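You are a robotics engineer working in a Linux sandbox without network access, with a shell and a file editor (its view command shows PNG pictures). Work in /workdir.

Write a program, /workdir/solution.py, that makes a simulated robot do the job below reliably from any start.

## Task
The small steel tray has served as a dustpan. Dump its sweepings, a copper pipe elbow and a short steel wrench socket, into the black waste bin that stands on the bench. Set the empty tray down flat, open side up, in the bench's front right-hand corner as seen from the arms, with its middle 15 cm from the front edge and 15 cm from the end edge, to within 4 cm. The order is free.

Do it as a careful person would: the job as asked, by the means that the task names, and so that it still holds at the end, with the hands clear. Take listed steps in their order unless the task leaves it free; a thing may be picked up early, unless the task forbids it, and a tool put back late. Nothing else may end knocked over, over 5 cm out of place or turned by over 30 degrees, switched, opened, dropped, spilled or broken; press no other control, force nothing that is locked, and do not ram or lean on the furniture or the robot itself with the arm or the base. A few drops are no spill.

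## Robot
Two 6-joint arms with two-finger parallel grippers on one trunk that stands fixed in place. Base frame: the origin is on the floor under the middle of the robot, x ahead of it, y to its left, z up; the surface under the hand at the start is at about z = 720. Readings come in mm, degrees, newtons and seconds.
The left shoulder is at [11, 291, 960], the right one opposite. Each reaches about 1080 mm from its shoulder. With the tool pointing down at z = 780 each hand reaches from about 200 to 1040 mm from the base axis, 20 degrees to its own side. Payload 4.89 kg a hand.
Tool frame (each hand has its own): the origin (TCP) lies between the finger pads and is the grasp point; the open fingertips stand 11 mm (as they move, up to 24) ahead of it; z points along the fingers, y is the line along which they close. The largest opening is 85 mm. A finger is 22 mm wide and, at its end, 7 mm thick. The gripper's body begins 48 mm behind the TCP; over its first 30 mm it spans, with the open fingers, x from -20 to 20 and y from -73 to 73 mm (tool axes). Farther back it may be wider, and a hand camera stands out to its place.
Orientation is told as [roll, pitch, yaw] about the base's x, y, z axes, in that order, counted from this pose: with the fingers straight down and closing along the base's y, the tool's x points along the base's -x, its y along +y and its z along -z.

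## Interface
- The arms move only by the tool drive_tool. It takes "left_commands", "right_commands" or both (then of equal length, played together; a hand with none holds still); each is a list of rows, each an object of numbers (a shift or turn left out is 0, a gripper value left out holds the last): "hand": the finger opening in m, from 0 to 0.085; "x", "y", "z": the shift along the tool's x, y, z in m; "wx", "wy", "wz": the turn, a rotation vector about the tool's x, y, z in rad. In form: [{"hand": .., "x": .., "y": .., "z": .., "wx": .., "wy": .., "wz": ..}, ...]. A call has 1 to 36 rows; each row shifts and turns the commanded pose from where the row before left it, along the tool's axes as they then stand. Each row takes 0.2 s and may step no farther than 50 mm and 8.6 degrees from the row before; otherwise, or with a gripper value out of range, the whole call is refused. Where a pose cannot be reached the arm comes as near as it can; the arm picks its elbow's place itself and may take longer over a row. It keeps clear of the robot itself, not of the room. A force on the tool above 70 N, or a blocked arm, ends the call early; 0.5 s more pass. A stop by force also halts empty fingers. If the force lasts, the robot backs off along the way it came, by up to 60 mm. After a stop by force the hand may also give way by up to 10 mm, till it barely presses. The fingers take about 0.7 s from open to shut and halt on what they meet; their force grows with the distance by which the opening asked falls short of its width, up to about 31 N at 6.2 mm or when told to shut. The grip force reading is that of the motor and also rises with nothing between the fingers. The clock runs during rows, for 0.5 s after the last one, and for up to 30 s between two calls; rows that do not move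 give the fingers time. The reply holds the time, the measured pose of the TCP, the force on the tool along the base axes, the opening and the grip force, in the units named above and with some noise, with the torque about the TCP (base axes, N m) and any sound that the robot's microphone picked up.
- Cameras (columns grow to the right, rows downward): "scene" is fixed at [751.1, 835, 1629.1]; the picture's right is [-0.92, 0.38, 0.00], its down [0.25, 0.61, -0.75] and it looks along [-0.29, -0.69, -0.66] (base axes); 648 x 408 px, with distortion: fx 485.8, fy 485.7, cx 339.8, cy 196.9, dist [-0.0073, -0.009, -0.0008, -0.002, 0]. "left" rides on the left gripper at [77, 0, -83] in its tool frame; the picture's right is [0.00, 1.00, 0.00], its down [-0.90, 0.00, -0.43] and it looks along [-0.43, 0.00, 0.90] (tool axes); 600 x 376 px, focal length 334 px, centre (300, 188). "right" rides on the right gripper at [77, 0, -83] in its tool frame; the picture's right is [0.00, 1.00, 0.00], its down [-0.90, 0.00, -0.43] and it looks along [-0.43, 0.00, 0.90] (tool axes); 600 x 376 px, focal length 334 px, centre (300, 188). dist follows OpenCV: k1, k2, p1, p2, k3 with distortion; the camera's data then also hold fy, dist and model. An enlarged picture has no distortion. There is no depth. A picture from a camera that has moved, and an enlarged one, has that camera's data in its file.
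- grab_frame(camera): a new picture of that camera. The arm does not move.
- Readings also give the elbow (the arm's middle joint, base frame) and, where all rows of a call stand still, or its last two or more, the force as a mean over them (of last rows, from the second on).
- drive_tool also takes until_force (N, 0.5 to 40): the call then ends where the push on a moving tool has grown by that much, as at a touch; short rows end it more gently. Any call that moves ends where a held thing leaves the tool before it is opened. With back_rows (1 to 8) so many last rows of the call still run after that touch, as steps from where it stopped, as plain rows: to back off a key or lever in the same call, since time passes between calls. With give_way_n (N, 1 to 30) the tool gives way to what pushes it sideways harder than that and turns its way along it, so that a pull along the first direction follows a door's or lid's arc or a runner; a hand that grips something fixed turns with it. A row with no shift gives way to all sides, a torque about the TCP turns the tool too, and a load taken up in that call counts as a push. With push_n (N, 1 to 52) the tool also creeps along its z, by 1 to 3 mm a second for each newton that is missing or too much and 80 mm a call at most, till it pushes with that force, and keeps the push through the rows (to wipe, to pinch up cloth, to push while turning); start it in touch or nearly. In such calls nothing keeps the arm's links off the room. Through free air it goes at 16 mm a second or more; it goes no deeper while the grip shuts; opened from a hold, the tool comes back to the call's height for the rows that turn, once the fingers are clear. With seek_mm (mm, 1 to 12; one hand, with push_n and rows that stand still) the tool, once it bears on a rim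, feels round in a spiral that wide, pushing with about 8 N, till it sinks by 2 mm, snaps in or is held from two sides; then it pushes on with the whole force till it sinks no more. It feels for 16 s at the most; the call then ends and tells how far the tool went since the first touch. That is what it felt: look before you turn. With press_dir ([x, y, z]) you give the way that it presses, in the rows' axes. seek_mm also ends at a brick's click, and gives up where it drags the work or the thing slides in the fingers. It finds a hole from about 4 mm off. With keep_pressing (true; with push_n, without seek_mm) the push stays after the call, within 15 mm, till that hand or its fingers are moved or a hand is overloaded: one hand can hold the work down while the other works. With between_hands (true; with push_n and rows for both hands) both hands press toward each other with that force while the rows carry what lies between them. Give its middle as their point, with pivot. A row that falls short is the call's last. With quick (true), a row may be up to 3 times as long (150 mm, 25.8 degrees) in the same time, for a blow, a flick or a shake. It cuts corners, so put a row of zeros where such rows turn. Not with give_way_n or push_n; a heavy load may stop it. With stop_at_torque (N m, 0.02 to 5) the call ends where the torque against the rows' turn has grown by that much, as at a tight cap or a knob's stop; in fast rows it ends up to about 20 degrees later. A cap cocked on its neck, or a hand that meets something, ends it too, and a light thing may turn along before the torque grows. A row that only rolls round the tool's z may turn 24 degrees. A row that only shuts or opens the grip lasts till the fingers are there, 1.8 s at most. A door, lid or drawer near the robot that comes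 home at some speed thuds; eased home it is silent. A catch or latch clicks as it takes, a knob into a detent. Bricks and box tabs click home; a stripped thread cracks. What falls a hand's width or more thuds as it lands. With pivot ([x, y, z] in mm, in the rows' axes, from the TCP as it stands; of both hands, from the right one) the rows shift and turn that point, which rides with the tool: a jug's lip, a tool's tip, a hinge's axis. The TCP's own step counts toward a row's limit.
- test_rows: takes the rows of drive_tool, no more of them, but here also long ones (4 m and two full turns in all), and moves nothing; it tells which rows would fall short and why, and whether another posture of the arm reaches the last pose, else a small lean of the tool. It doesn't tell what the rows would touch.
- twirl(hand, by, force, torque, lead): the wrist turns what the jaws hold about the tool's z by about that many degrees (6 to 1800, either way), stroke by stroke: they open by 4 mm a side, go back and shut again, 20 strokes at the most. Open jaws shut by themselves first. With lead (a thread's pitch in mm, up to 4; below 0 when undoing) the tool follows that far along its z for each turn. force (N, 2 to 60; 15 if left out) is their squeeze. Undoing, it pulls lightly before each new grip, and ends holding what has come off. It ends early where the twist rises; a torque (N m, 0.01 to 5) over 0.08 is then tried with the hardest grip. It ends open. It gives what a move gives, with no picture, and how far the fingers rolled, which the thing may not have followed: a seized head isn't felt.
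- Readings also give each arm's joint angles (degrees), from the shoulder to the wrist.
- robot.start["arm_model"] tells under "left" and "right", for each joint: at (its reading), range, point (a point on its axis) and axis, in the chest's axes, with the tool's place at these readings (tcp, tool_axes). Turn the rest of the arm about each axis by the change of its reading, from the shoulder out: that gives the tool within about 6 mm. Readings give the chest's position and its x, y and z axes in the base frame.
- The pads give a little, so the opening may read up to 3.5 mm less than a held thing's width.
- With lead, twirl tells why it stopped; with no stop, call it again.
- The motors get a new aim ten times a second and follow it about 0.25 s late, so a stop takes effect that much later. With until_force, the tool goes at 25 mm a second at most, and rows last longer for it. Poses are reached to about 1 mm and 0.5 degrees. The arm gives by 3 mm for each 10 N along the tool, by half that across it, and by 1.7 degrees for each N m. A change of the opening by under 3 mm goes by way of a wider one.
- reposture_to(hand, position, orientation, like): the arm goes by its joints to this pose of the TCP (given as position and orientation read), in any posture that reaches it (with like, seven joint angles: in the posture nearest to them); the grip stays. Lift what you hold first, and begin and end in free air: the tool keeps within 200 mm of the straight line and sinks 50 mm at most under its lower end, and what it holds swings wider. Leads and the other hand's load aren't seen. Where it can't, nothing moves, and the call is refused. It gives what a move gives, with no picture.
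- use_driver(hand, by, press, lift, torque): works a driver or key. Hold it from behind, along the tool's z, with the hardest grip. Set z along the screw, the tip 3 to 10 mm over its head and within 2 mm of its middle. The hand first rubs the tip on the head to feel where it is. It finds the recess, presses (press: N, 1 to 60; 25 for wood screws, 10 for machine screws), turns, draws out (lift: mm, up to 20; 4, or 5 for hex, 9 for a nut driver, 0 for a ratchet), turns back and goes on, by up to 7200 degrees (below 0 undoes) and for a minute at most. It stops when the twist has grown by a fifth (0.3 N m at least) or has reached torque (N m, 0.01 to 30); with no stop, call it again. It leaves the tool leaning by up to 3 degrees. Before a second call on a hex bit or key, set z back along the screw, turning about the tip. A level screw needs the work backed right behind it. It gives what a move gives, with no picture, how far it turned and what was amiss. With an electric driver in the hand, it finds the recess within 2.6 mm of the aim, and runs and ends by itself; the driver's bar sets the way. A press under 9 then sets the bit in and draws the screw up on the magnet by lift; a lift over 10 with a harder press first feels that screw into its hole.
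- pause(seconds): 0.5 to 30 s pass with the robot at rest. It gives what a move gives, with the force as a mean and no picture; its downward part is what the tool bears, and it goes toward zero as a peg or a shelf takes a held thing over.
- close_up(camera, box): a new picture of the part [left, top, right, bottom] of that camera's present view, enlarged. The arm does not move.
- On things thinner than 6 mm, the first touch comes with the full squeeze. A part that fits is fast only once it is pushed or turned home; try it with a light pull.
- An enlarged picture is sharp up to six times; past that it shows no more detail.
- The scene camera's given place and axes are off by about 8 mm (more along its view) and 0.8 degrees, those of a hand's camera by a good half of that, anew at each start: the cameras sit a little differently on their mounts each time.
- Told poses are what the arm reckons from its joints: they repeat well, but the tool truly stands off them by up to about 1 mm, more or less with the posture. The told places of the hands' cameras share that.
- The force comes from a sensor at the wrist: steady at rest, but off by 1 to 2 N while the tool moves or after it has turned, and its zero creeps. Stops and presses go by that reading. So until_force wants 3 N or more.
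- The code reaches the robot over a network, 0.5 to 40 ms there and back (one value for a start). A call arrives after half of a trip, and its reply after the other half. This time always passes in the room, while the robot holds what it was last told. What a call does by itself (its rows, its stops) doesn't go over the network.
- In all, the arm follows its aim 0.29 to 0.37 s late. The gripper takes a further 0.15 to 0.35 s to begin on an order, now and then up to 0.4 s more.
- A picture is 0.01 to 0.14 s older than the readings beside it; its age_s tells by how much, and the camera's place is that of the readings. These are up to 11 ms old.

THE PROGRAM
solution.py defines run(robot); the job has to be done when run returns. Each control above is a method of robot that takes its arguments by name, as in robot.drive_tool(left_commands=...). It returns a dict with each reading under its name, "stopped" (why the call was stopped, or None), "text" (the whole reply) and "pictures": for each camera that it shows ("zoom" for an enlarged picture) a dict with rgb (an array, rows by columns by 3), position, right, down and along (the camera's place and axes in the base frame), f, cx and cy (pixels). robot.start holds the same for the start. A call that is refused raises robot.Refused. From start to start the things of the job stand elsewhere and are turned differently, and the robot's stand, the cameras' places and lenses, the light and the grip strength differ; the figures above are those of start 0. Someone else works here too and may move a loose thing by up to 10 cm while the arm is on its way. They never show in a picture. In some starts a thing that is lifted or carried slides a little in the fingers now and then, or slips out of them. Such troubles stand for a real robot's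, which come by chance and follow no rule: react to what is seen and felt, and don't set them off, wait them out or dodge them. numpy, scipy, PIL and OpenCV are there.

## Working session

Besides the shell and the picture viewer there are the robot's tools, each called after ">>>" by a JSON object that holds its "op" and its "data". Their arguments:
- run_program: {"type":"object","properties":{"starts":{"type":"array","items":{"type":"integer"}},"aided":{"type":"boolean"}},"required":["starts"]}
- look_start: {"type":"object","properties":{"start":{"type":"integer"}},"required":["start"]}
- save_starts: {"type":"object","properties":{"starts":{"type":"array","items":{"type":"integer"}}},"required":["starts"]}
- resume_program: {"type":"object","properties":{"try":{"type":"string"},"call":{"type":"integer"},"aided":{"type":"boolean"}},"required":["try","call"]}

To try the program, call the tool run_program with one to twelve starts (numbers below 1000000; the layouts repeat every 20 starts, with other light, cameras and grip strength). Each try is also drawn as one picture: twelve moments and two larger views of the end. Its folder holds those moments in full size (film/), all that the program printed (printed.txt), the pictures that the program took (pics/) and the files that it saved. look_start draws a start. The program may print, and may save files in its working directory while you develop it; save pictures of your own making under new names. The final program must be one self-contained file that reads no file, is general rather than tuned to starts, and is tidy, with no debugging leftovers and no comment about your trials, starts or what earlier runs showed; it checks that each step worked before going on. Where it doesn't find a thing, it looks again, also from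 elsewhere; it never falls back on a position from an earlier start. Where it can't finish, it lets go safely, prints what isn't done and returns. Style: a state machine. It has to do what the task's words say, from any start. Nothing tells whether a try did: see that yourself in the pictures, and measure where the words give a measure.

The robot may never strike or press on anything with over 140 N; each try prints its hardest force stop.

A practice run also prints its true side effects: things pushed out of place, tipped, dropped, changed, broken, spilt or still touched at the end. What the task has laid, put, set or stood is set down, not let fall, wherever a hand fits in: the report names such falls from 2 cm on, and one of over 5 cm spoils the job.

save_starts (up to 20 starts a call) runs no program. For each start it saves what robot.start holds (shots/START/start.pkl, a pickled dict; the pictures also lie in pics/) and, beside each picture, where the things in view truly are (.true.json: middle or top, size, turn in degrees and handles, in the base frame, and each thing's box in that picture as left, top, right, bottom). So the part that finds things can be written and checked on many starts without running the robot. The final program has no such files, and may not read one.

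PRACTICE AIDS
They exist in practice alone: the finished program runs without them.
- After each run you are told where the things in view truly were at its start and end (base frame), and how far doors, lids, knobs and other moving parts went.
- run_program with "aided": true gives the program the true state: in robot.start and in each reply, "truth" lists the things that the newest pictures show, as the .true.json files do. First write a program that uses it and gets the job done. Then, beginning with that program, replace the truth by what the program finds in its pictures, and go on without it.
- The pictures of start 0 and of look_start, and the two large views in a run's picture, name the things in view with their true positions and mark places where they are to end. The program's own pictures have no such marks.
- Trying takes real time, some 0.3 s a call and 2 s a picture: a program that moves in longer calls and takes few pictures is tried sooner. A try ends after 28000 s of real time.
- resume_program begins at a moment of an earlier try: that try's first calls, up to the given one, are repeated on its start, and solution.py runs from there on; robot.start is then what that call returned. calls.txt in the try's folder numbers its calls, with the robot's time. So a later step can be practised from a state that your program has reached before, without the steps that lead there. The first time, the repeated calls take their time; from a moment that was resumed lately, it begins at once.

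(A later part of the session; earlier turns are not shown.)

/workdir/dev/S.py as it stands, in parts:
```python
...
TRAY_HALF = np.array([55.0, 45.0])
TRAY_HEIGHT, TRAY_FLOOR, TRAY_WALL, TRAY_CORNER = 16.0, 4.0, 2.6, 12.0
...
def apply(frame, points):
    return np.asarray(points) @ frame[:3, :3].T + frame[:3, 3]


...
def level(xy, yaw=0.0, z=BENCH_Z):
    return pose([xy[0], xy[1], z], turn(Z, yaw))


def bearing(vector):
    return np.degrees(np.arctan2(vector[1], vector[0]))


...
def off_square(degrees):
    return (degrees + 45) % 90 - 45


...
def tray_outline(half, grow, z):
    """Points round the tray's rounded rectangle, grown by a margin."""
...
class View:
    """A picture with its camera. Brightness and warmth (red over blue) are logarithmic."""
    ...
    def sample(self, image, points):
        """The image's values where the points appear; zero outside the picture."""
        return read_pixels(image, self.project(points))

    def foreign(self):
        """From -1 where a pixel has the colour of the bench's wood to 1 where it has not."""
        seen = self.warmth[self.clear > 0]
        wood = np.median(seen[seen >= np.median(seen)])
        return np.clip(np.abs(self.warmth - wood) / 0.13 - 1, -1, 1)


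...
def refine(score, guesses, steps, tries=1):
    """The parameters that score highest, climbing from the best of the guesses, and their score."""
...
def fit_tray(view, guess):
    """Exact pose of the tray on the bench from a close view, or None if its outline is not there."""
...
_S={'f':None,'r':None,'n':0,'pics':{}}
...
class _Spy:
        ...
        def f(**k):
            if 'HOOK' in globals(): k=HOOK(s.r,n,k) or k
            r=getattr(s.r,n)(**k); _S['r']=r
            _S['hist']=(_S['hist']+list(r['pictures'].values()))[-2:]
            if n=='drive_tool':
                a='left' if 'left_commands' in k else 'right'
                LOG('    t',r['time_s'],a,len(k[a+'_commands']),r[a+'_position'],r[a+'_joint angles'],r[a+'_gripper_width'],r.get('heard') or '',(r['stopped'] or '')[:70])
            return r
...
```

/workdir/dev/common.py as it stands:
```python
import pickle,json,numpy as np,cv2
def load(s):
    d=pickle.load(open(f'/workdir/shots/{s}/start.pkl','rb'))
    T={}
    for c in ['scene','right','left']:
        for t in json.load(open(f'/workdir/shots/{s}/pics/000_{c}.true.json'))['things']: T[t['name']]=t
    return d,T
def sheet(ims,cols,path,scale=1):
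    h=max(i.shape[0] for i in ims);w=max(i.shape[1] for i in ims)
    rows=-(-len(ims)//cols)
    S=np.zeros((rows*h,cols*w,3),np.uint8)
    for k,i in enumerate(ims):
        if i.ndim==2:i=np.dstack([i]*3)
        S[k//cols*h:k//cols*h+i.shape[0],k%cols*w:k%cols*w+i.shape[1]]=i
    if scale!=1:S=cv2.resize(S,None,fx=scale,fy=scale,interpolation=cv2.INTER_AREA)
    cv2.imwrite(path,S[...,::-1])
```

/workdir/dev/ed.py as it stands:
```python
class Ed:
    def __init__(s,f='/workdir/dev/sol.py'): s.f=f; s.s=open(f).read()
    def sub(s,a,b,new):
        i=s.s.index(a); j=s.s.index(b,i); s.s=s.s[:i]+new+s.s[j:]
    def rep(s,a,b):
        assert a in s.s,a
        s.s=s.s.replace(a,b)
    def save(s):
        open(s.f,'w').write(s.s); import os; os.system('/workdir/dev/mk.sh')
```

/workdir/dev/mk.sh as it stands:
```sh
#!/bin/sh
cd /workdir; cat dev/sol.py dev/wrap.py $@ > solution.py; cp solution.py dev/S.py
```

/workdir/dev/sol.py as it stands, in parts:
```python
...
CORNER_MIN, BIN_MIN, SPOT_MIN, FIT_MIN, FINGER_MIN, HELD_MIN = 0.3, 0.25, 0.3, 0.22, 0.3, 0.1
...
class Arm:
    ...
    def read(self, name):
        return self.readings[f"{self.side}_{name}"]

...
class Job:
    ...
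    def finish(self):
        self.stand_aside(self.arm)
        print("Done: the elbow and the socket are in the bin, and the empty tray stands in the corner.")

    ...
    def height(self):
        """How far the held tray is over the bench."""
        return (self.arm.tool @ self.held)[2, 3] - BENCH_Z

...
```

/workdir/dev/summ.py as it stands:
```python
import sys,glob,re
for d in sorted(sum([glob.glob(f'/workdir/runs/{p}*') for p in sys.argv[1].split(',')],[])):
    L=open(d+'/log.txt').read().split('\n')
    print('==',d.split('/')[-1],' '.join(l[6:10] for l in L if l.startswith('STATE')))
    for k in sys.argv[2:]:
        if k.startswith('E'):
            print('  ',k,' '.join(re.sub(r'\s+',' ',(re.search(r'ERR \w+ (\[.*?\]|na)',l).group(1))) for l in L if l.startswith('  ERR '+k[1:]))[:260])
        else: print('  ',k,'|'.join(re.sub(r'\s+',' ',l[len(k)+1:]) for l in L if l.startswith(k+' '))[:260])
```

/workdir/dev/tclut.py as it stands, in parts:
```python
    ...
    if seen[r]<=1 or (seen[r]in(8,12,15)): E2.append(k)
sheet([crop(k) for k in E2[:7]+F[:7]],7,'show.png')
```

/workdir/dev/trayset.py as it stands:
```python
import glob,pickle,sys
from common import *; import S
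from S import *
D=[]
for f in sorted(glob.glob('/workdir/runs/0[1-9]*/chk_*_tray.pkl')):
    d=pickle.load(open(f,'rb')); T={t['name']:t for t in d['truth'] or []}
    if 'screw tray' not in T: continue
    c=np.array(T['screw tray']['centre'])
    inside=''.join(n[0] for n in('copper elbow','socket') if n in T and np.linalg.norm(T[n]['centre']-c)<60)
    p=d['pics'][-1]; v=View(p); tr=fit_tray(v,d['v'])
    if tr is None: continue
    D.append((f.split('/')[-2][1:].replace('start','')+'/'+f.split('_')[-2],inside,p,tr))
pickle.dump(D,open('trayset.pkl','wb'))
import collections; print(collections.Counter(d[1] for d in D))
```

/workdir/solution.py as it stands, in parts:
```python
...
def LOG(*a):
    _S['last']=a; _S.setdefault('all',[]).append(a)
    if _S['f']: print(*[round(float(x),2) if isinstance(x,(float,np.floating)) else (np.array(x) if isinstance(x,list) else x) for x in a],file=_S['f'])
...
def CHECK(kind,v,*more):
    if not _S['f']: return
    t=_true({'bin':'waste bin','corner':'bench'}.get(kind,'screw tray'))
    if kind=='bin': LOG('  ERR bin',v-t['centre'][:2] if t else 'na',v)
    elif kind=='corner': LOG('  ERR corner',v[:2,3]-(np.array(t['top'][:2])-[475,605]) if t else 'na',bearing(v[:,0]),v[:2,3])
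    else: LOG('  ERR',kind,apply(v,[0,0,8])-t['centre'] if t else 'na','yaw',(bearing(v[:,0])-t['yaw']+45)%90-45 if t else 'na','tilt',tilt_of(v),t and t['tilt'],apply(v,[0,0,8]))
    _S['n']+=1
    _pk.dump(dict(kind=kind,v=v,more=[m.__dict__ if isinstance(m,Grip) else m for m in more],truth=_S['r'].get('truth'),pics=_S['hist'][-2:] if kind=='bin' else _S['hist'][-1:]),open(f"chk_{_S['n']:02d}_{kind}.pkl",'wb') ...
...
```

>>> {"op": "run_program", "data": {"starts": [87,92,93,95,98,99,102,111,114,107,109,116], "aided": true}}

```text
start 87: the program ran to its end; ended at 68 s after 49 calls; force stops 0; side effects: none; picture: runs/020_start87/film.png
truly, at the start (base frame, mm): copper elbow middle [634.0, 30.0, 736.0], turned -90.0 degrees; waste bin middle [565.0, 373.0, 855.0], turned 179.0 degrees; socket middle [582.0, 30.0, 738.0], turned -90.0 degrees; screw tray middle [610.0, 30.0, 728.0], turned -90.0 degrees; plank bench top top [940.0, 190.0, 720.0], turned -90.0 degrees
truly, at the end (base frame, mm): copper elbow middle [561.0, 310.0, 736.0], turned -48.0 degrees; waste bin middle [564.0, 372.0, 855.0], turned 179.0 degrees; socket middle [531.0, 315.0, 732.0], turned 33.0 degrees; screw tray middle [619.0, -261.0, 728.0], turned -90.0 degrees; plank bench top top [940.0, 190.0, 720.0], turned -90.0 degrees
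Done: the elbow and the socket are in the bin, and the empty tray stands in the corner.

start 92: the program ran to its end; ended at 115 s after 89 calls; force stops 0; side effects: none; picture: runs/020_start92/film.png
truly, at the start (base frame, mm): copper elbow middle [734.0, 30.0, 736.0], turned -90.0 degrees; waste bin middle [656.0, 320.0, 855.0], turned -89.0 degrees; socket middle [682.0, 30.0, 738.0], turned -90.0 degrees; screw tray middle [710.0, 30.0, 728.0], turned -90.0 degrees; plank bench top top [1040.0, 190.0, 720.0], turned -90.0 degrees
truly, at the end (base frame, mm): copper elbow middle [665.0, 254.0, 741.0], turned 2.0 degrees; waste bin middle [656.0, 320.0, 855.0], turned -88.0 degrees; socket middle [703.0, 258.0, 732.0], turned -171.0 degrees; screw tray middle [710.0, -268.0, 728.0], turned -90.0 degrees; plank bench top top [1040.0, 190.0, 720.0], turned -90.0 degrees
The tray slipped out of the fingers; looking for it.
The tray slipped out of the fingers; looking for it.
Done: the elbow and the socket are in the bin, and the empty tray stands in the corner.

start 93: the program ran to its end; ended at 73 s after 50 calls; force stops 0; side effects: none; picture: runs/020_start93/film.png
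truly, at the start (base frame, mm): copper elbow middle [684.0, -20.0, 736.0], turned -90.0 degrees; waste bin middle [633.0, 400.0, 855.0], turned -7.0 degrees; socket middle [632.0, -20.0, 738.0], turned -90.0 degrees; screw tray middle [660.0, -20.0, 728.0], turned -90.0 degrees; plank bench top top [990.0, 140.0, 720.0], turned -90.0 degrees
truly, at the end (base frame, mm): copper elbow middle [602.0, 449.0, 737.0], turned 26.0 degrees; waste bin middle [632.0, 400.0, 855.0], turned -7.0 degrees; socket middle [673.0, 335.0, 732.0], turned -71.0 degrees; screw tray middle [663.0, -320.0, 728.0], turned -90.0 degrees; plank bench top top [990.0, 140.0, 720.0], turned -90.0 degrees
Done: the elbow and the socket are in the bin, and the empty tray stands in the corner.

start 95: the program ran to its end; ended at 69 s after 49 calls; force stops 0; side effects: none; picture: runs/020_start95/film.png
truly, at the start (base frame, mm): copper elbow middle [684.0, 30.0, 736.0], turned -90.0 degrees; waste bin middle [623.0, 344.0, 855.0], turned 6.0 degrees; socket middle [632.0, 30.0, 738.0], turned -90.0 degrees; screw tray middle [660.0, 30.0, 728.0], turned -90.0 degrees; plank bench top top [990.0, 190.0, 720.0], turned -90.0 degrees
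truly, at the end (base frame, mm): copper elbow middle [621.0, 399.0, 736.0], turned -151.0 degrees; waste bin middle [623.0, 344.0, 855.0], turned 6.0 degrees; socket middle [607.0, 267.0, 732.0], turned 56.0 degrees; screw tray middle [664.0, -262.0, 728.0], turned -91.0 degrees; plank bench top top [990.0, 190.0, 720.0], turned -90.0 degrees
Done: the elbow and the socket are in the bin, and the empty tray stands in the corner.

start 98: the program ran to its end; ended at 68 s after 49 calls; force stops 0; side effects: none; picture: runs/020_start98/film.png
truly, at the start (base frame, mm): copper elbow middle [734.0, -70.0, 736.0], turned -90.0 degrees; waste bin middle [655.0, 320.0, 855.0], turned -97.0 degrees; socket middle [682.0, -70.0, 738.0], turned -90.0 degrees; screw tray middle [710.0, -70.0, 728.0], turned -90.0 degrees; plank bench top top [1040.0, 90.0, 720.0], turned -90.0 degrees
truly, at the end (base frame, mm): copper elbow middle [606.0, 379.0, 746.0], turned 28.0 degrees; waste bin middle [654.0, 320.0, 855.0], turned -97.0 degrees; socket middle [685.0, 253.0, 732.0], turned -72.0 degrees; screw tray middle [718.0, -377.0, 728.0], turned -90.0 degrees; plank bench top top [1040.0, 90.0, 720.0], turned -90.0 degrees
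Done: the elbow and the socket are in the bin, and the empty tray stands in the corner.

start 99: the program ran to its end; ended at 71 s after 49 calls; force stops 0; side effects: none; picture: runs/020_start99/film.png
truly, at the start (base frame, mm): copper elbow middle [684.0, -70.0, 736.0], turned -90.0 degrees; waste bin middle [651.0, 180.0, 855.0], turned -4.0 degrees; socket middle [632.0, -70.0, 738.0], turned -90.0 degrees; screw tray middle [660.0, -70.0, 728.0], turned -90.0 degrees; plank bench top top [990.0, 90.0, 720.0], turned -90.0 degrees
truly, at the end (base frame, mm): copper elbow middle [680.0, 166.0, 736.0], turned 61.0 degrees; waste bin middle [651.0, 180.0, 855.0], turned -4.0 degrees; socket middle [641.0, 99.0, 738.0], turned -159.0 degrees; screw tray middle [670.0, -372.0, 728.0], turned -90.0 degrees; plank bench top top [990.0, 90.0, 720.0], turned -90.0 degrees
Done: the elbow and the socket are in the bin, and the empty tray stands in the corner.

start 102: the program ran to its end; ended at 107 s after 77 calls; force stops 0; side effects: none; picture: runs/020_start102/film.png
truly, at the start (base frame, mm): copper elbow middle [734.0, -20.0, 736.0], turned -90.0 degrees; waste bin middle [700.0, 435.0, 855.0], turned -94.0 degrees; socket middle [682.0, -20.0, 738.0], turned -90.0 degrees; screw tray middle [710.0, -20.0, 728.0], turned -90.0 degrees; plank bench top top [1040.0, 140.0, 720.0], turned -90.0 degrees
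truly, at the end (base frame, mm): copper elbow middle [662.0, 429.0, 736.0], turned -117.0 degrees; waste bin middle [699.0, 435.0, 855.0], turned -94.0 degrees; socket middle [678.0, 359.0, 732.0], turned 161.0 degrees; screw tray middle [717.0, -313.0, 728.0], turned -90.0 degrees; plank bench top top [1040.0, 140.0, 720.0], turned -90.0 degrees
Done: the elbow and the socket are in the bin, and the empty tray stands in the corner.

start 111: the program ran to its end; ended at 81 s after 57 calls; force stops 0; side effects: none; picture: runs/020_start111/film.png
truly, at the start (base frame, mm): copper elbow middle [684.0, 30.0, 736.0], turned -90.0 degrees; waste bin middle [620.0, 527.0, 855.0], turned 92.0 degrees; socket middle [632.0, 30.0, 738.0], turned -90.0 degrees; screw tray middle [660.0, 30.0, 728.0], turned -90.0 degrees; plank bench top top [990.0, 190.0, 720.0], turned -90.0 degrees
truly, at the end (base frame, mm): copper elbow middle [659.0, 493.0, 737.0], turned -82.0 degrees; waste bin middle [619.0, 526.0, 855.0], turned 92.0 degrees; socket middle [604.0, 478.0, 732.0], turned 55.0 degrees; screw tray middle [674.0, -271.0, 728.0], turned -90.0 degrees; plank bench top top [990.0, 190.0, 720.0], turned -90.0 degrees
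Done: the elbow and the socket are in the bin, and the empty tray stands in the corner.

start 114: the program ran to its end; ended at 72 s after 49 calls; force stops 0; side effects: none; picture: runs/020_start114/film.png
truly, at the start (base frame, mm): copper elbow middle [634.0, -20.0, 736.0], turned -90.0 degrees; waste bin middle [563.0, 507.0, 855.0], turned 77.0 degrees; socket middle [582.0, -20.0, 738.0], turned -90.0 degrees; screw tray middle [610.0, -20.0, 728.0], turned -90.0 degrees; plank bench top top [940.0, 140.0, 720.0], turned -90.0 degrees
truly, at the end (base frame, mm): copper elbow middle [571.0, 443.0, 742.0], turned -44.0 degrees; waste bin middle [563.0, 506.0, 855.0], turned 78.0 degrees; socket middle [600.0, 451.0, 732.0], turned -153.0 degrees; screw tray middle [614.0, -316.0, 728.0], turned -91.0 degrees; plank bench top top [940.0, 140.0, 720.0], turned -90.0 degrees
Done: the elbow and the socket are in the bin, and the empty tray stands in the corner.

start 107: the program ran to its end; ended at 70 s after 49 calls; force stops 0; side effects: none; picture: runs/020_start107/film.png
truly, at the start (base frame, mm): copper elbow middle [634.0, 30.0, 736.0], turned -90.0 degrees; waste bin middle [565.0, 373.0, 855.0], turned 179.0 degrees; socket middle [582.0, 30.0, 738.0], turned -90.0 degrees; screw tray middle [610.0, 30.0, 728.0], turned -90.0 degrees; plank bench top top [940.0, 190.0, 720.0], turned -90.0 degrees
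truly, at the end (base frame, mm): copper elbow middle [620.0, 330.0, 736.0], turned -156.0 degrees; waste bin middle [566.0, 372.0, 855.0], turned 180.0 degrees; socket middle [561.0, 303.0, 732.0], turned 18.0 degrees; screw tray middle [610.0, -270.0, 728.0], turned -90.0 degrees; plank bench top top [940.0, 190.0, 720.0], turned -90.0 degrees
Done: the elbow and the socket are in the bin, and the empty tray stands in the corner.

start 109: the program ran to its end; ended at 121 s after 89 calls; force stops 0; side effects: none; picture: runs/020_start109/film.png
truly, at the start (base frame, mm): copper elbow middle [734.0, 30.0, 736.0], turned -90.0 degrees; waste bin middle [671.0, 309.0, 855.0], turned -92.0 degrees; socket middle [682.0, 30.0, 738.0], turned -90.0 degrees; screw tray middle [710.0, 30.0, 728.0], turned -90.0 degrees; plank bench top top [1040.0, 190.0, 720.0], turned -90.0 degrees
truly, at the end (base frame, mm): copper elbow middle [648.0, 269.0, 737.0], turned 24.0 degrees; waste bin middle [671.0, 309.0, 855.0], turned -92.0 degrees; socket middle [605.0, 316.0, 733.0], turned 65.0 degrees; screw tray middle [715.0, -268.0, 728.0], turned -90.0 degrees
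The tray slipped out of the fingers; looking for it.
Done: the elbow and the socket are in the bin, and the empty tray stands in the corner.

start 116: the program ran to its end; ended at 73 s after 49 calls; force stops 0; side effects: none; picture: runs/020_start116/film.png
truly, at the start (base frame, mm): copper elbow middle [634.0, -20.0, 736.0], turned -90.0 degrees; waste bin middle [582.0, 229.0, 855.0], turned -84.0 degrees; socket middle [582.0, -20.0, 738.0], turned -90.0 degrees; screw tray middle [610.0, -20.0, 728.0], turned -90.0 degrees; plank bench top top [940.0, 140.0, 720.0], turned -90.0 degrees
truly, at the end (base frame, mm): copper elbow middle [647.0, 246.0, 736.0], turned 33.0 degrees; waste bin middle [580.0, 228.0, 855.0], turned -83.0 degrees; socket middle [520.0, 175.0, 738.0], turned 86.0 degrees; screw tray middle [609.0, -323.0, 728.0], turned -91.0 degrees; plank bench top top [940.0, 140.0, 720.0], turned -90.0 degrees
Done: the elbow and the socket are in the bin, and the empty tray stands in the corner.
```

```bash
cd /workdir; python dev/summ.py 020 | cut -c1-230; cat > dev/marg.py <<'E'
import sys,glob,re,numpy as np,collections
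A=collections.defaultdict(list)
for d in sorted(sum([glob.glob(f'/workdir/runs/{p}*') for p in sys.argv[1].split(',')],[])):
    s=d.split('start')[-1]
    for l in open(d+'/log.txt'):
        w=l.split()
        if not w: continue
        if w[0] in('corner','spot','fit','fingers','held'): A[w[0]].append((float(w[1]),s))
        if w[0]=='bin': A['bin'].append((float(w[2]),s))
        if w[0]=='inbin': A['copper'].append((float(w[1]),s)); A['glint'].append((float(w[2]),s))
        if w[0]=='touch': A['-touch'].append((-float(w[2]),s))
        if w[0]=='down': A['-down'].append((-abs(float(w[1])),s))
        m=re.match(r'  ERR (\w+) \[(.*?)\]',l)
        if m: A['-E'+m.group(1)].append((-round(float(np.linalg.norm([float(x) for x in m.group(2).split()]))),s))
for k,v in A.items(): print(k,len(v),'med',np.median([x[0] for x in v]),' '.join(f'{a}@{b}' for a,b in sorted(v)[:5]))
E
python dev/marg.py 019,020
```

```text
== 020_start102 sear sear sear deci deci gras lift pour put_ deli look deci deci gras deli look deci chec chec deci fini
== 020_start107 sear sear sear deci gras lift pour deli look deci chec chec deci fini
== 020_start109 sear sear sear deci gras lift reco sear deci sear look deci deci gras lift pour deli look deci chec chec deci fini
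== 020_start111 sear sear sear deci deci gras lift pour deli look deci chec chec deci fini
== 020_start114 sear sear sear deci gras lift pour deli look deci chec chec deci fini
== 020_start116 sear sear sear deci gras lift pour deli look deci chec chec deci fini
== 020_start87 sear sear sear deci gras lift pour deli look deci chec chec deci fini
== 020_start92 sear sear sear deci gras lift pour deli reco sear deci gras deli reco sear deci gras look deci gras deli look deci chec chec deci fini
== 020_start93 sear sear sear deci gras lift pour deli look deci chec chec deci fini
== 020_start95 sear sear sear deci gras lift pour deli look deci chec chec deci fini
== 020_start98 sear sear sear deci gras lift pour deli look deci chec chec deci fini
== 020_start99 sear sear sear deci gras lift pour deli look deci chec chec deci fini
bin 322 med 0.56 0.1@91 0.13@102 0.13@111 0.21@111 0.21@91
-Ebin 314 med -7.0 -30@107 -27@114 -23@92 -20@84 -17@93
corner 44 med 0.76 0.6@90 0.63@81 0.63@82 0.63@98 0.64@82
-Ecorner 22 med -6.5 -16@90 -14@93 -13@98 -12@116 -11@92
spot 130 med 0.88 0.73@109 0.76@81 0.76@89 0.76@89 0.77@91
fingers 29 med 0.66 0.58@87 0.59@87 0.6@95 0.63@102 0.63@109
fit 101 med 0.54 0.25@87 0.25@87 0.26@87 0.26@87 0.26@87
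-Etray 100 med -3.0 -6@114 -6@114 -6@90 -6@93 -6@93
-touch 43 med 1.18 -9.22@92 0.48@102 0.58@109 0.68@92 0.78@111
held 143 med 0.3 0.18@87 0.18@87 0.19@87 0.19@87 0.19@87
-Eheld 101 med -5.0 -14@93 -12@111 -12@93 -10@84 -9@87
-down 36 med -0.915 -6.51@93 -5.36@92 -5.17@111 -3.39@89 -3.12@98
-Erelease 35 med -4.0 -12@93 -10@111 -9@84 -8@114 -8@95
copper 22 med 1172.5 968.0@81 1028.0@109 1042.0@95 1082.0@116 1083.0@90
glint 22 med 37.650000000000006 12.32@84 12.55@87 13.84@114 17.23@92 17.53@81
```

```bash
cd /workdir; grep -B10 -A8 "^touch True 9" runs/020_start92/log.txt | grep -v '^bin\|ERR bin\|^spot' | cut -c1-130; grep -h "^down" runs/01[0189]*/log.txt runs/020*/log.txt | sort -k2 -n | awk '{print $2}' | (head -4; echo ...; tail -5) | tr '\n' ' ';  grep -h "^down" runs/01[0189]*/log.txt runs/020*/log.txt | sort -k2 -n | tail -4 | tr '\n' ' '; cd dev; python trayset.py; cat > tfit.py <<'E'
import pickle
from common import *; import S
from S import *
D=pickle.load(open('trayset.pkl','rb')); R=[]
for n,ins,p,tr in D:
    fit_tray(View(p),tr); R.append(S._S['last'][1])
seen=set(); ims=[]
for k in np.argsort(R):
    r=D[k][0].split('/')[0].split('_')[1]
    if r in seen: continue
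    seen.add(r); v=View(D[k][2]); im=D[k][2]['rgb'][:240,100:500].copy(); cv2.putText(im,f'{D[k][0]} {R[k]:.2f}',(2,14),0,0.5,(255,255,0),2)
    ims.append(np.vstack([im,np.dstack([(127*(v.foreign()[:240,100:500]+1)).astype(np.uint8)]*3)]))
sheet(ims[:4],4,'show.png')
E
python tfit.py
```

```text
fit 0.55
clutter [3 0 0 0]
  ERR tray [-4.8  1.1  0. ] yaw 0.22 tilt 0.0 0 [ 705.2 -257.9  728. ]
STATE decide
STATE grasp
    t 73.7 right 5 [ 719.1 -300.3  795.9] [ -1.6  37.3   0.  113.7 181.1  89.   -1.4] 16.7  
    t 76.7 right 15 [ 719.4 -301.3  760.5] [ -1.7  41.9   0.  113.4 185.4  89.   -1.5] 16.7  stopped in row 12 (right hand): the f
touch True 9.22
    t 77.5 right 1 [ 719.4 -301.4  760.8] [ -1.7  41.9   0.  113.4 185.4  88.9  -1.5] 16.7  
    t 78.6 right 2 [ 719.5 -301.1  825.5] [ -1.7  33.6   0.  113.5 177.2  88.9  -1.5] 16.7  
STATE look_again
    t 80.2 right 4 [ 720.2 -258.   897.8] [  2.5  31.3   0.   86.6 117.7  90.3   2.4] 16.7  
fit 0.6
-3.44 -3.12 -2.62 -2.3 ... down 5.17 down 5.36 down 6.51 down 7.15 Counter({'': 140, 'cs': 128, 'c': 9, 's': 4})
```

View /workdir/dev/show.png

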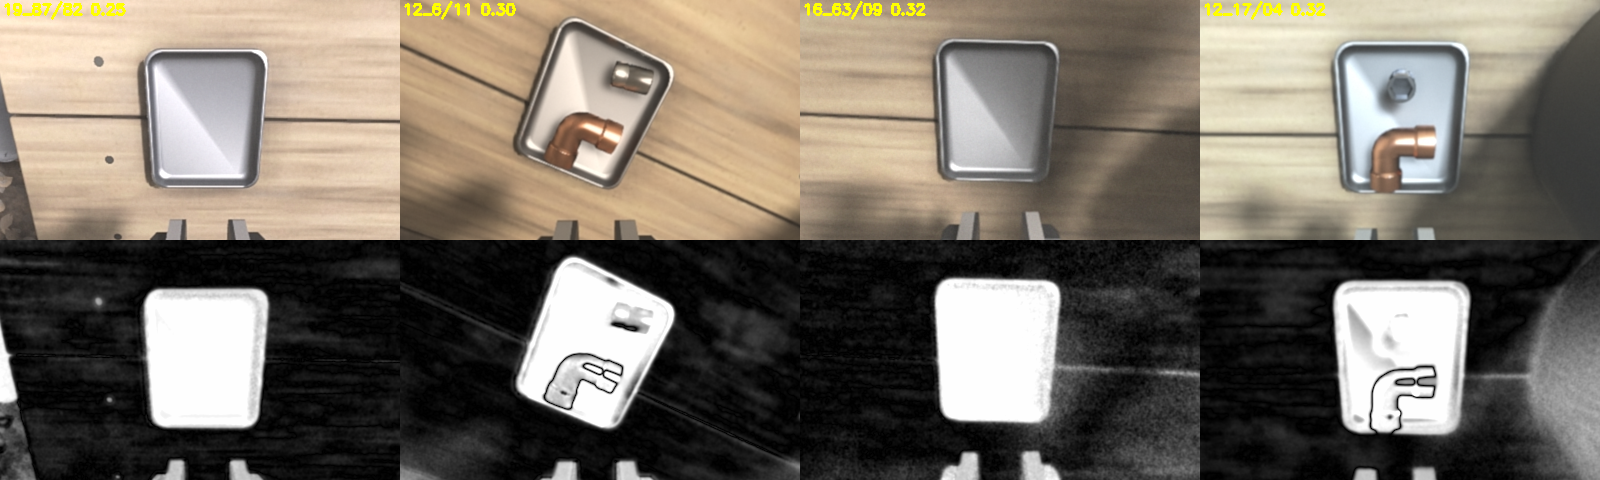

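```bash
cd /workdir/dev; cat > tfit2.py <<'E'
import glob,pickle,sys
from common import *; import S
from S import *
from multiprocessing import Pool
def fit(view,guess,margins):
    foreign = cv2.GaussianBlur(view.foreign(), (0, 0), 1.0)
    inner, outer = (np.vstack([tray_outline(TRAY_HALF, sign * m, TRAY_HEIGHT - 1) for m in margins]) for sign in (-1, 1))
    def contrast(v):
        tray = guess @ level(v, v[2], 0)
        return np.mean(view.sample(foreign, apply(tray, inner)) - view.sample(foreign, apply(tray, outer))) / 2
    o,s=refine(contrast,[np.zeros(3)],[5]*3); return guess@level(o,o[2],0),s
M=([1,2,4,7],[1,3,6],[2,5,8])
def one(f):
    d=pickle.load(open(f,'rb')); T={t['name']:t for t in d['truth'] or []}
    if 'screw tray' not in T or '019_start87' in f and int(f.split('_')[-2])>30: return
    c=np.array(T['screw tray']['centre'][:2]); v=View(d['pics'][-1]); tr=fit_tray(v,d['v'])
    if tr is None: return
    sh=d['v'][:2,3]-tr[:2,3]; rng=np.random.default_rng(len(f)); g=tr@level(rng.uniform(-3,3,2),rng.uniform(-5,5),0)
    return [np.r_[t[:2,3]+sh-c,off_square(bearing(t[:,0])-T['screw tray']['yaw']),s] for t,s in [(tr,S._S['last'][1])]+[fit(v,g,m) for m in M]]
R=np.array([r for r in Pool(2).map(one,sorted(glob.glob('/workdir/runs/0[1-9]*/chk_*_tray.pkl'))) if r])
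np.set_printoptions(precision=2)
for k in range(4): print(R[:,k,:3].mean(0),R[:,k,:3].std(0),abs(R[:,k,:3]).max(0),np.percentile(R[:,k,3],[0,5,50]))
E
python tfit2.py
```

```text
[-2.71 -0.3  -0.03] [2.3  1.09 0.45] [9.39 5.91 1.73] [0.25 0.33 0.54]
[-2.68 -0.42 -0.08] [2.16 1.14 0.43] [8.96 9.98 1.31] [0.47 0.55 0.72]
[-2.78 -0.42 -0.09] [2.01 1.15 0.46] [ 8.94 10.53  1.69] [0.46 0.54 0.71]
[-2.76 -0.52 -0.15] [1.88 1.09 0.46] [8.5  9.95 2.08] [0.61 0.68 0.83]
```

```bash
cd /workdir/dev; python - <<'E'
from ed import Ed
e=Ed()
e.rep("""    offset = np.zeros(3)
    for margins in""","""    offset, scores = np.zeros(3), []
    for margins in""")
e.rep("""    LOG('fit', score)
    return guess @ level(offset, offset[2], 0) if score > FIT_MIN else None""","""        scores.append(score)
    LOG('fit', max(scores))
    return guess @ level(offset, offset[2], 0) if max(scores) > FIT_MIN else None""")
e.rep("= 0.3, 0.25, 0.3, 0.22, 0.3, 0.1","= 0.3, 0.25, 0.3, 0.4, 0.3, 0.1")
e.rep("if self.height() < 6:","if self.height() < 10:")
e.rep('''    def finish(self):
''','''    def finish(self):
        """Take the hand clear of the bench."""
''')
e.save()
E
cat > final.sh <<'E'
#!/bin/sh
cd /workdir; grep -v '^ *\(LOG\|CHECK\)(' dev/sol.py > solution.py
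E
chmod +x final.sh; ./final.sh; cd ..; grep -n "LOG\|CHECK\|open(\|truth" solution.py; wc -l solution.py; awk 'length>120{print FNR": "length}' solution.py; python -m pyflakes solution.py 2>&1 | head; python - <<'E'
import ast,re,collections
s=open('/workdir/solution.py').read(); t=ast.parse(s)
names=[n.name for n in ast.walk(t) if isinstance(n,(ast.FunctionDef,ast.ClassDef))]+[n.id for n in ast.walk(t) if isinstance(n,ast.Name) and isinstance(n.ctx,ast.Store)]+[n.attr for n in ast.walk(t) if isinstance(n,ast.Attribute) and isinstance(n.ctx,ast.Store)]
print('used once:',[n for n in set(names) if len(re.findall(r'\b'+n+r'\b',s))<2])
import sys; sys.path.insert(0,'/workdir'); import solution
E
rm -rf /workdir/__pycache__
```

```text
986 solution.py
python3.13: No module named pyflakes
used once: []
```

>>> {"op": "run_program", "data": {"starts": [1200,2301,3402,4503,5604,6705,7806,8907,10008,21109,32210,43311]}}

```text
start 1200: the program ran to its end; ended at 90 s after 63 calls; force stops 0; side effects: none; picture: runs/021_start1200/film.png
truly, at the start (base frame, mm): copper elbow middle [684.0, -70.0, 736.0], turned -90.0 degrees; waste bin middle [620.0, 411.0, 855.0], turned -18.0 degrees; socket middle [632.0, -70.0, 738.0], turned -90.0 degrees; screw tray middle [660.0, -70.0, 728.0], turned -90.0 degrees; plank bench top top [990.0, 90.0, 720.0], turned -90.0 degrees
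truly, at the end (base frame, mm): copper elbow middle [669.0, 457.0, 736.0], turned -75.0 degrees; waste bin middle [620.0, 410.0, 855.0], turned -17.0 degrees; socket middle [666.0, 339.0, 733.0], turned 111.0 degrees; screw tray middle [669.0, -373.0, 728.0], turned -91.0 degrees; plank bench top top [990.0, 90.0, 720.0], turned -90.0 degrees
The tray slipped out of the fingers; looking for it.
Done: the elbow and the socket are in the bin, and the empty tray stands in the corner.

start 2301: the program ran to its end; ended at 91 s after 64 calls; force stops 0; side effects: none; picture: runs/021_start2301/film.png
truly, at the start (base frame, mm): copper elbow middle [734.0, -20.0, 736.0], turned -90.0 degrees; waste bin middle [684.0, 309.0, 855.0], turned -113.0 degrees; socket middle [682.0, -20.0, 738.0], turned -90.0 degrees; screw tray middle [710.0, -20.0, 728.0], turned -90.0 degrees; plank bench top top [1040.0, 140.0, 720.0], turned -90.0 degrees
truly, at the end (base frame, mm): copper elbow middle [663.0, 316.0, 737.0], turned 73.0 degrees; waste bin middle [684.0, 308.0, 855.0], turned -113.0 degrees; socket middle [608.0, 345.0, 732.0], turned -25.0 degrees; screw tray middle [717.0, -317.0, 728.0], turned -90.0 degrees; plank bench top top [1040.0, 140.0, 720.0], turned -90.0 degrees
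The tray slipped out of the fingers; looking for it.
Done: the elbow and the socket are in the bin, and the empty tray stands in the corner.

start 3402: the program ran to its end; ended at 109 s after 80 calls; force stops 0; side effects: none; picture: runs/021_start3402/film.png
truly, at the start (base frame, mm): copper elbow middle [734.0, -20.0, 736.0], turned -90.0 degrees; waste bin middle [700.0, 435.0, 855.0], turned -95.0 degrees; socket middle [682.0, -20.0, 738.0], turned -90.0 degrees; screw tray middle [710.0, -20.0, 728.0], turned -90.0 degrees; plank bench top top [1040.0, 140.0, 720.0], turned -90.0 degrees
truly, at the end (base frame, mm): copper elbow middle [739.0, 441.0, 736.0], turned 72.0 degrees; waste bin middle [700.0, 435.0, 855.0], turned -94.0 degrees; socket middle [675.0, 368.0, 732.0], turned 27.0 degrees; screw tray middle [712.0, -320.0, 728.0], turned -90.0 degrees; plank bench top top [1040.0, 140.0, 720.0], turned -90.0 degrees
Done: the elbow and the socket are in the bin, and the empty tray stands in the corner.

start 4503: the program ran to its end; ended at 66 s after 49 calls; force stops 0; side effects: none; picture: runs/021_start4503/film.png
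truly, at the start (base frame, mm): copper elbow middle [684.0, 30.0, 736.0], turned -90.0 degrees; waste bin middle [633.0, 330.0, 855.0], turned -155.0 degrees; socket middle [632.0, 30.0, 738.0], turned -90.0 degrees; screw tray middle [660.0, 30.0, 728.0], turned -90.0 degrees; plank bench top top [990.0, 190.0, 720.0], turned -90.0 degrees
truly, at the end (base frame, mm): copper elbow middle [595.0, 272.0, 737.0], turned -24.0 degrees; waste bin middle [633.0, 329.0, 855.0], turned -155.0 degrees; socket middle [648.0, 246.0, 732.0], turned 103.0 degrees; screw tray middle [665.0, -266.0, 728.0], turned -90.0 degrees; plank bench top top [990.0, 190.0, 720.0], turned -90.0 degrees
Done: the elbow and the socket are in the bin, and the empty tray stands in the corner.

start 5604: the program ran to its end; ended at 67 s after 49 calls; force stops 0; side effects: none; picture: runs/021_start5604/film.png
truly, at the start (base frame, mm): copper elbow middle [684.0, -70.0, 736.0], turned -90.0 degrees; waste bin middle [619.0, 389.0, 855.0], turned 21.0 degrees; socket middle [632.0, -70.0, 738.0], turned -90.0 degrees; screw tray middle [660.0, -70.0, 728.0], turned -90.0 degrees; plank bench top top [990.0, 90.0, 720.0], turned -90.0 degrees
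truly, at the end (base frame, mm): copper elbow middle [573.0, 389.0, 736.0], turned 0.0 degrees; waste bin middle [619.0, 387.0, 855.0], turned 22.0 degrees; socket middle [671.0, 334.0, 732.0], turned 95.0 degrees; screw tray middle [668.0, -370.0, 728.0], turned -91.0 degrees; plank bench top top [990.0, 90.0, 720.0], turned -90.0 degrees
Done: the elbow and the socket are in the bin, and the empty tray stands in the corner.

start 6705: the program ran to its end; ended at 67 s after 49 calls; force stops 0; side effects: none; picture: runs/021_start6705/film.png
truly, at the start (base frame, mm): copper elbow middle [734.0, 30.0, 736.0], turned -90.0 degrees; waste bin middle [716.0, 313.0, 855.0], turned 5.0 degrees; socket middle [682.0, 30.0, 738.0], turned -90.0 degrees; screw tray middle [710.0, 30.0, 728.0], turned -90.0 degrees; plank bench top top [1040.0, 190.0, 720.0], turned -90.0 degrees
truly, at the end (base frame, mm): copper elbow middle [729.0, 240.0, 762.0], turned 114.0 degrees; waste bin middle [715.0, 312.0, 855.0], turned 5.0 degrees; socket middle [714.0, 247.0, 732.0], turned -91.0 degrees; screw tray middle [708.0, -259.0, 728.0], turned -91.0 degrees; plank bench top top [1040.0, 190.0, 720.0], turned -90.0 degrees
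Done: the elbow and the socket are in the bin, and the empty tray stands in the corner.

start 7806: the program ran to its end; ended at 68 s after 49 calls; force stops 0; side effects: none; picture: runs/021_start7806/film.png
truly, at the start (base frame, mm): copper elbow middle [684.0, -20.0, 736.0], turned -90.0 degrees; waste bin middle [628.0, 385.0, 855.0], turned 147.0 degrees; socket middle [632.0, -20.0, 738.0], turned -90.0 degrees; screw tray middle [660.0, -20.0, 728.0], turned -90.0 degrees; plank bench top top [990.0, 140.0, 720.0], turned -90.0 degrees
truly, at the end (base frame, mm): copper elbow middle [686.0, 415.0, 736.0], turned 45.0 degrees; waste bin middle [628.0, 384.0, 855.0], turned 147.0 degrees; socket middle [648.0, 308.0, 732.0], turned 178.0 degrees; screw tray middle [664.0, -315.0, 728.0], turned -90.0 degrees; plank bench top top [990.0, 140.0, 720.0], turned -90.0 degrees
Done: the elbow and the socket are in the bin, and the empty tray stands in the corner.

start 8907: the program ran to its end; ended at 70 s after 49 calls; force stops 0; side effects: none; picture: runs/021_start8907/film.png
truly, at the start (base frame, mm): copper elbow middle [634.0, 30.0, 736.0], turned -90.0 degrees; waste bin middle [565.0, 373.0, 855.0], turned 179.0 degrees; socket middle [582.0, 30.0, 738.0], turned -90.0 degrees; screw tray middle [610.0, 30.0, 728.0], turned -90.0 degrees; plank bench top top [940.0, 190.0, 720.0], turned -90.0 degrees
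truly, at the end (base frame, mm): copper elbow middle [617.0, 345.0, 737.0], turned 45.0 degrees; waste bin middle [563.0, 372.0, 855.0], turned 180.0 degrees; socket middle [572.0, 308.0, 732.0], turned -168.0 degrees; plank bench top top [940.0, 190.0, 720.0], turned -90.0 degrees
Done: the elbow and the socket are in the bin, and the empty tray stands in the corner.

start 10008: the program ran to its end; ended at 98 s after 78 calls; force stops 0; side effects: none; picture: runs/021_start10008/film.png
truly, at the start (base frame, mm): copper elbow middle [634.0, -20.0, 736.0], turned -90.0 degrees; waste bin middle [581.0, 288.0, 855.0], turned -65.0 degrees; socket middle [582.0, -20.0, 738.0], turned -90.0 degrees; screw tray middle [610.0, -20.0, 728.0], turned -90.0 degrees; plank bench top top [940.0, 140.0, 720.0], turned -90.0 degrees
truly, at the end (base frame, mm): copper elbow middle [572.0, 360.0, 748.0], turned 179.0 degrees; waste bin middle [580.0, 286.0, 855.0], turned -65.0 degrees; socket middle [632.0, 241.0, 732.0], turned 155.0 degrees; screw tray middle [608.0, -321.0, 728.0], turned -90.0 degrees; plank bench top top [940.0, 140.0, 720.0], turned -90.0 degrees
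The tray slipped out of the fingers; looking for it.
Done: the elbow and the socket are in the bin, and the empty tray stands in the corner.

start 21109: the program ran to its end; ended at 72 s after 49 calls; force stops 0; side effects: none; picture: runs/021_start21109/film.png
truly, at the start (base frame, mm): copper elbow middle [734.0, 30.0, 736.0], turned -90.0 degrees; waste bin middle [671.0, 309.0, 855.0], turned -92.0 degrees; socket middle [682.0, 30.0, 738.0], turned -90.0 degrees; screw tray middle [710.0, 30.0, 728.0], turned -90.0 degrees; plank bench top top [1040.0, 190.0, 720.0], turned -90.0 degrees
truly, at the end (base frame, mm): copper elbow middle [615.0, 335.0, 736.0], turned -13.0 degrees; waste bin middle [672.0, 309.0, 855.0], turned -92.0 degrees; socket middle [648.0, 242.0, 732.0], turned -96.0 degrees; screw tray middle [710.0, -271.0, 728.0], turned -90.0 degrees
Done: the elbow and the socket are in the bin, and the empty tray stands in the corner.

start 32210: the program ran to its end; ended at 70 s after 49 calls; force stops 0; side effects: none; picture: runs/021_start32210/film.png
truly, at the start (base frame, mm): copper elbow middle [734.0, -70.0, 736.0], turned -90.0 degrees; waste bin middle [654.0, 220.0, 855.0], turned 176.0 degrees; socket middle [682.0, -70.0, 738.0], turned -90.0 degrees; screw tray middle [710.0, -70.0, 728.0], turned -90.0 degrees; plank bench top top [1040.0, 90.0, 720.0], turned -90.0 degrees
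truly, at the end (base frame, mm): copper elbow middle [651.0, 185.0, 736.0], turned 7.0 degrees; waste bin middle [653.0, 219.0, 855.0], turned 176.0 degrees; socket middle [631.0, 143.0, 732.0], turned -108.0 degrees; screw tray middle [707.0, -367.0, 728.0], turned -90.0 degrees; plank bench top top [1040.0, 90.0, 720.0], turned -90.0 degrees
Done: the elbow and the socket are in the bin, and the empty tray stands in the corner.

start 43311: the program ran to its end; ended at 81 s after 57 calls; force stops 0; side effects: none; picture: runs/021_start43311/film.png
truly, at the start (base frame, mm): copper elbow middle [684.0, 30.0, 736.0], turned -90.0 degrees; waste bin middle [620.0, 527.0, 855.0], turned 92.0 degrees; socket middle [632.0, 30.0, 738.0], turned -90.0 degrees; screw tray middle [660.0, 30.0, 728.0], turned -90.0 degrees; plank bench top top [990.0, 190.0, 720.0], turned -90.0 degrees
truly, at the end (base frame, mm): copper elbow middle [629.0, 577.0, 737.0], turned -30.0 degrees; waste bin middle [619.0, 526.0, 855.0], turned 92.0 degrees; socket middle [585.0, 455.0, 732.0], turned -145.0 degrees; screw tray middle [658.0, -273.0, 728.0], turned -90.0 degrees; plank bench top top [990.0, 190.0, 720.0], turned -90.0 degrees
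Done: the elbow and the socket are in the bin, and the empty tray stands in the corner.
```

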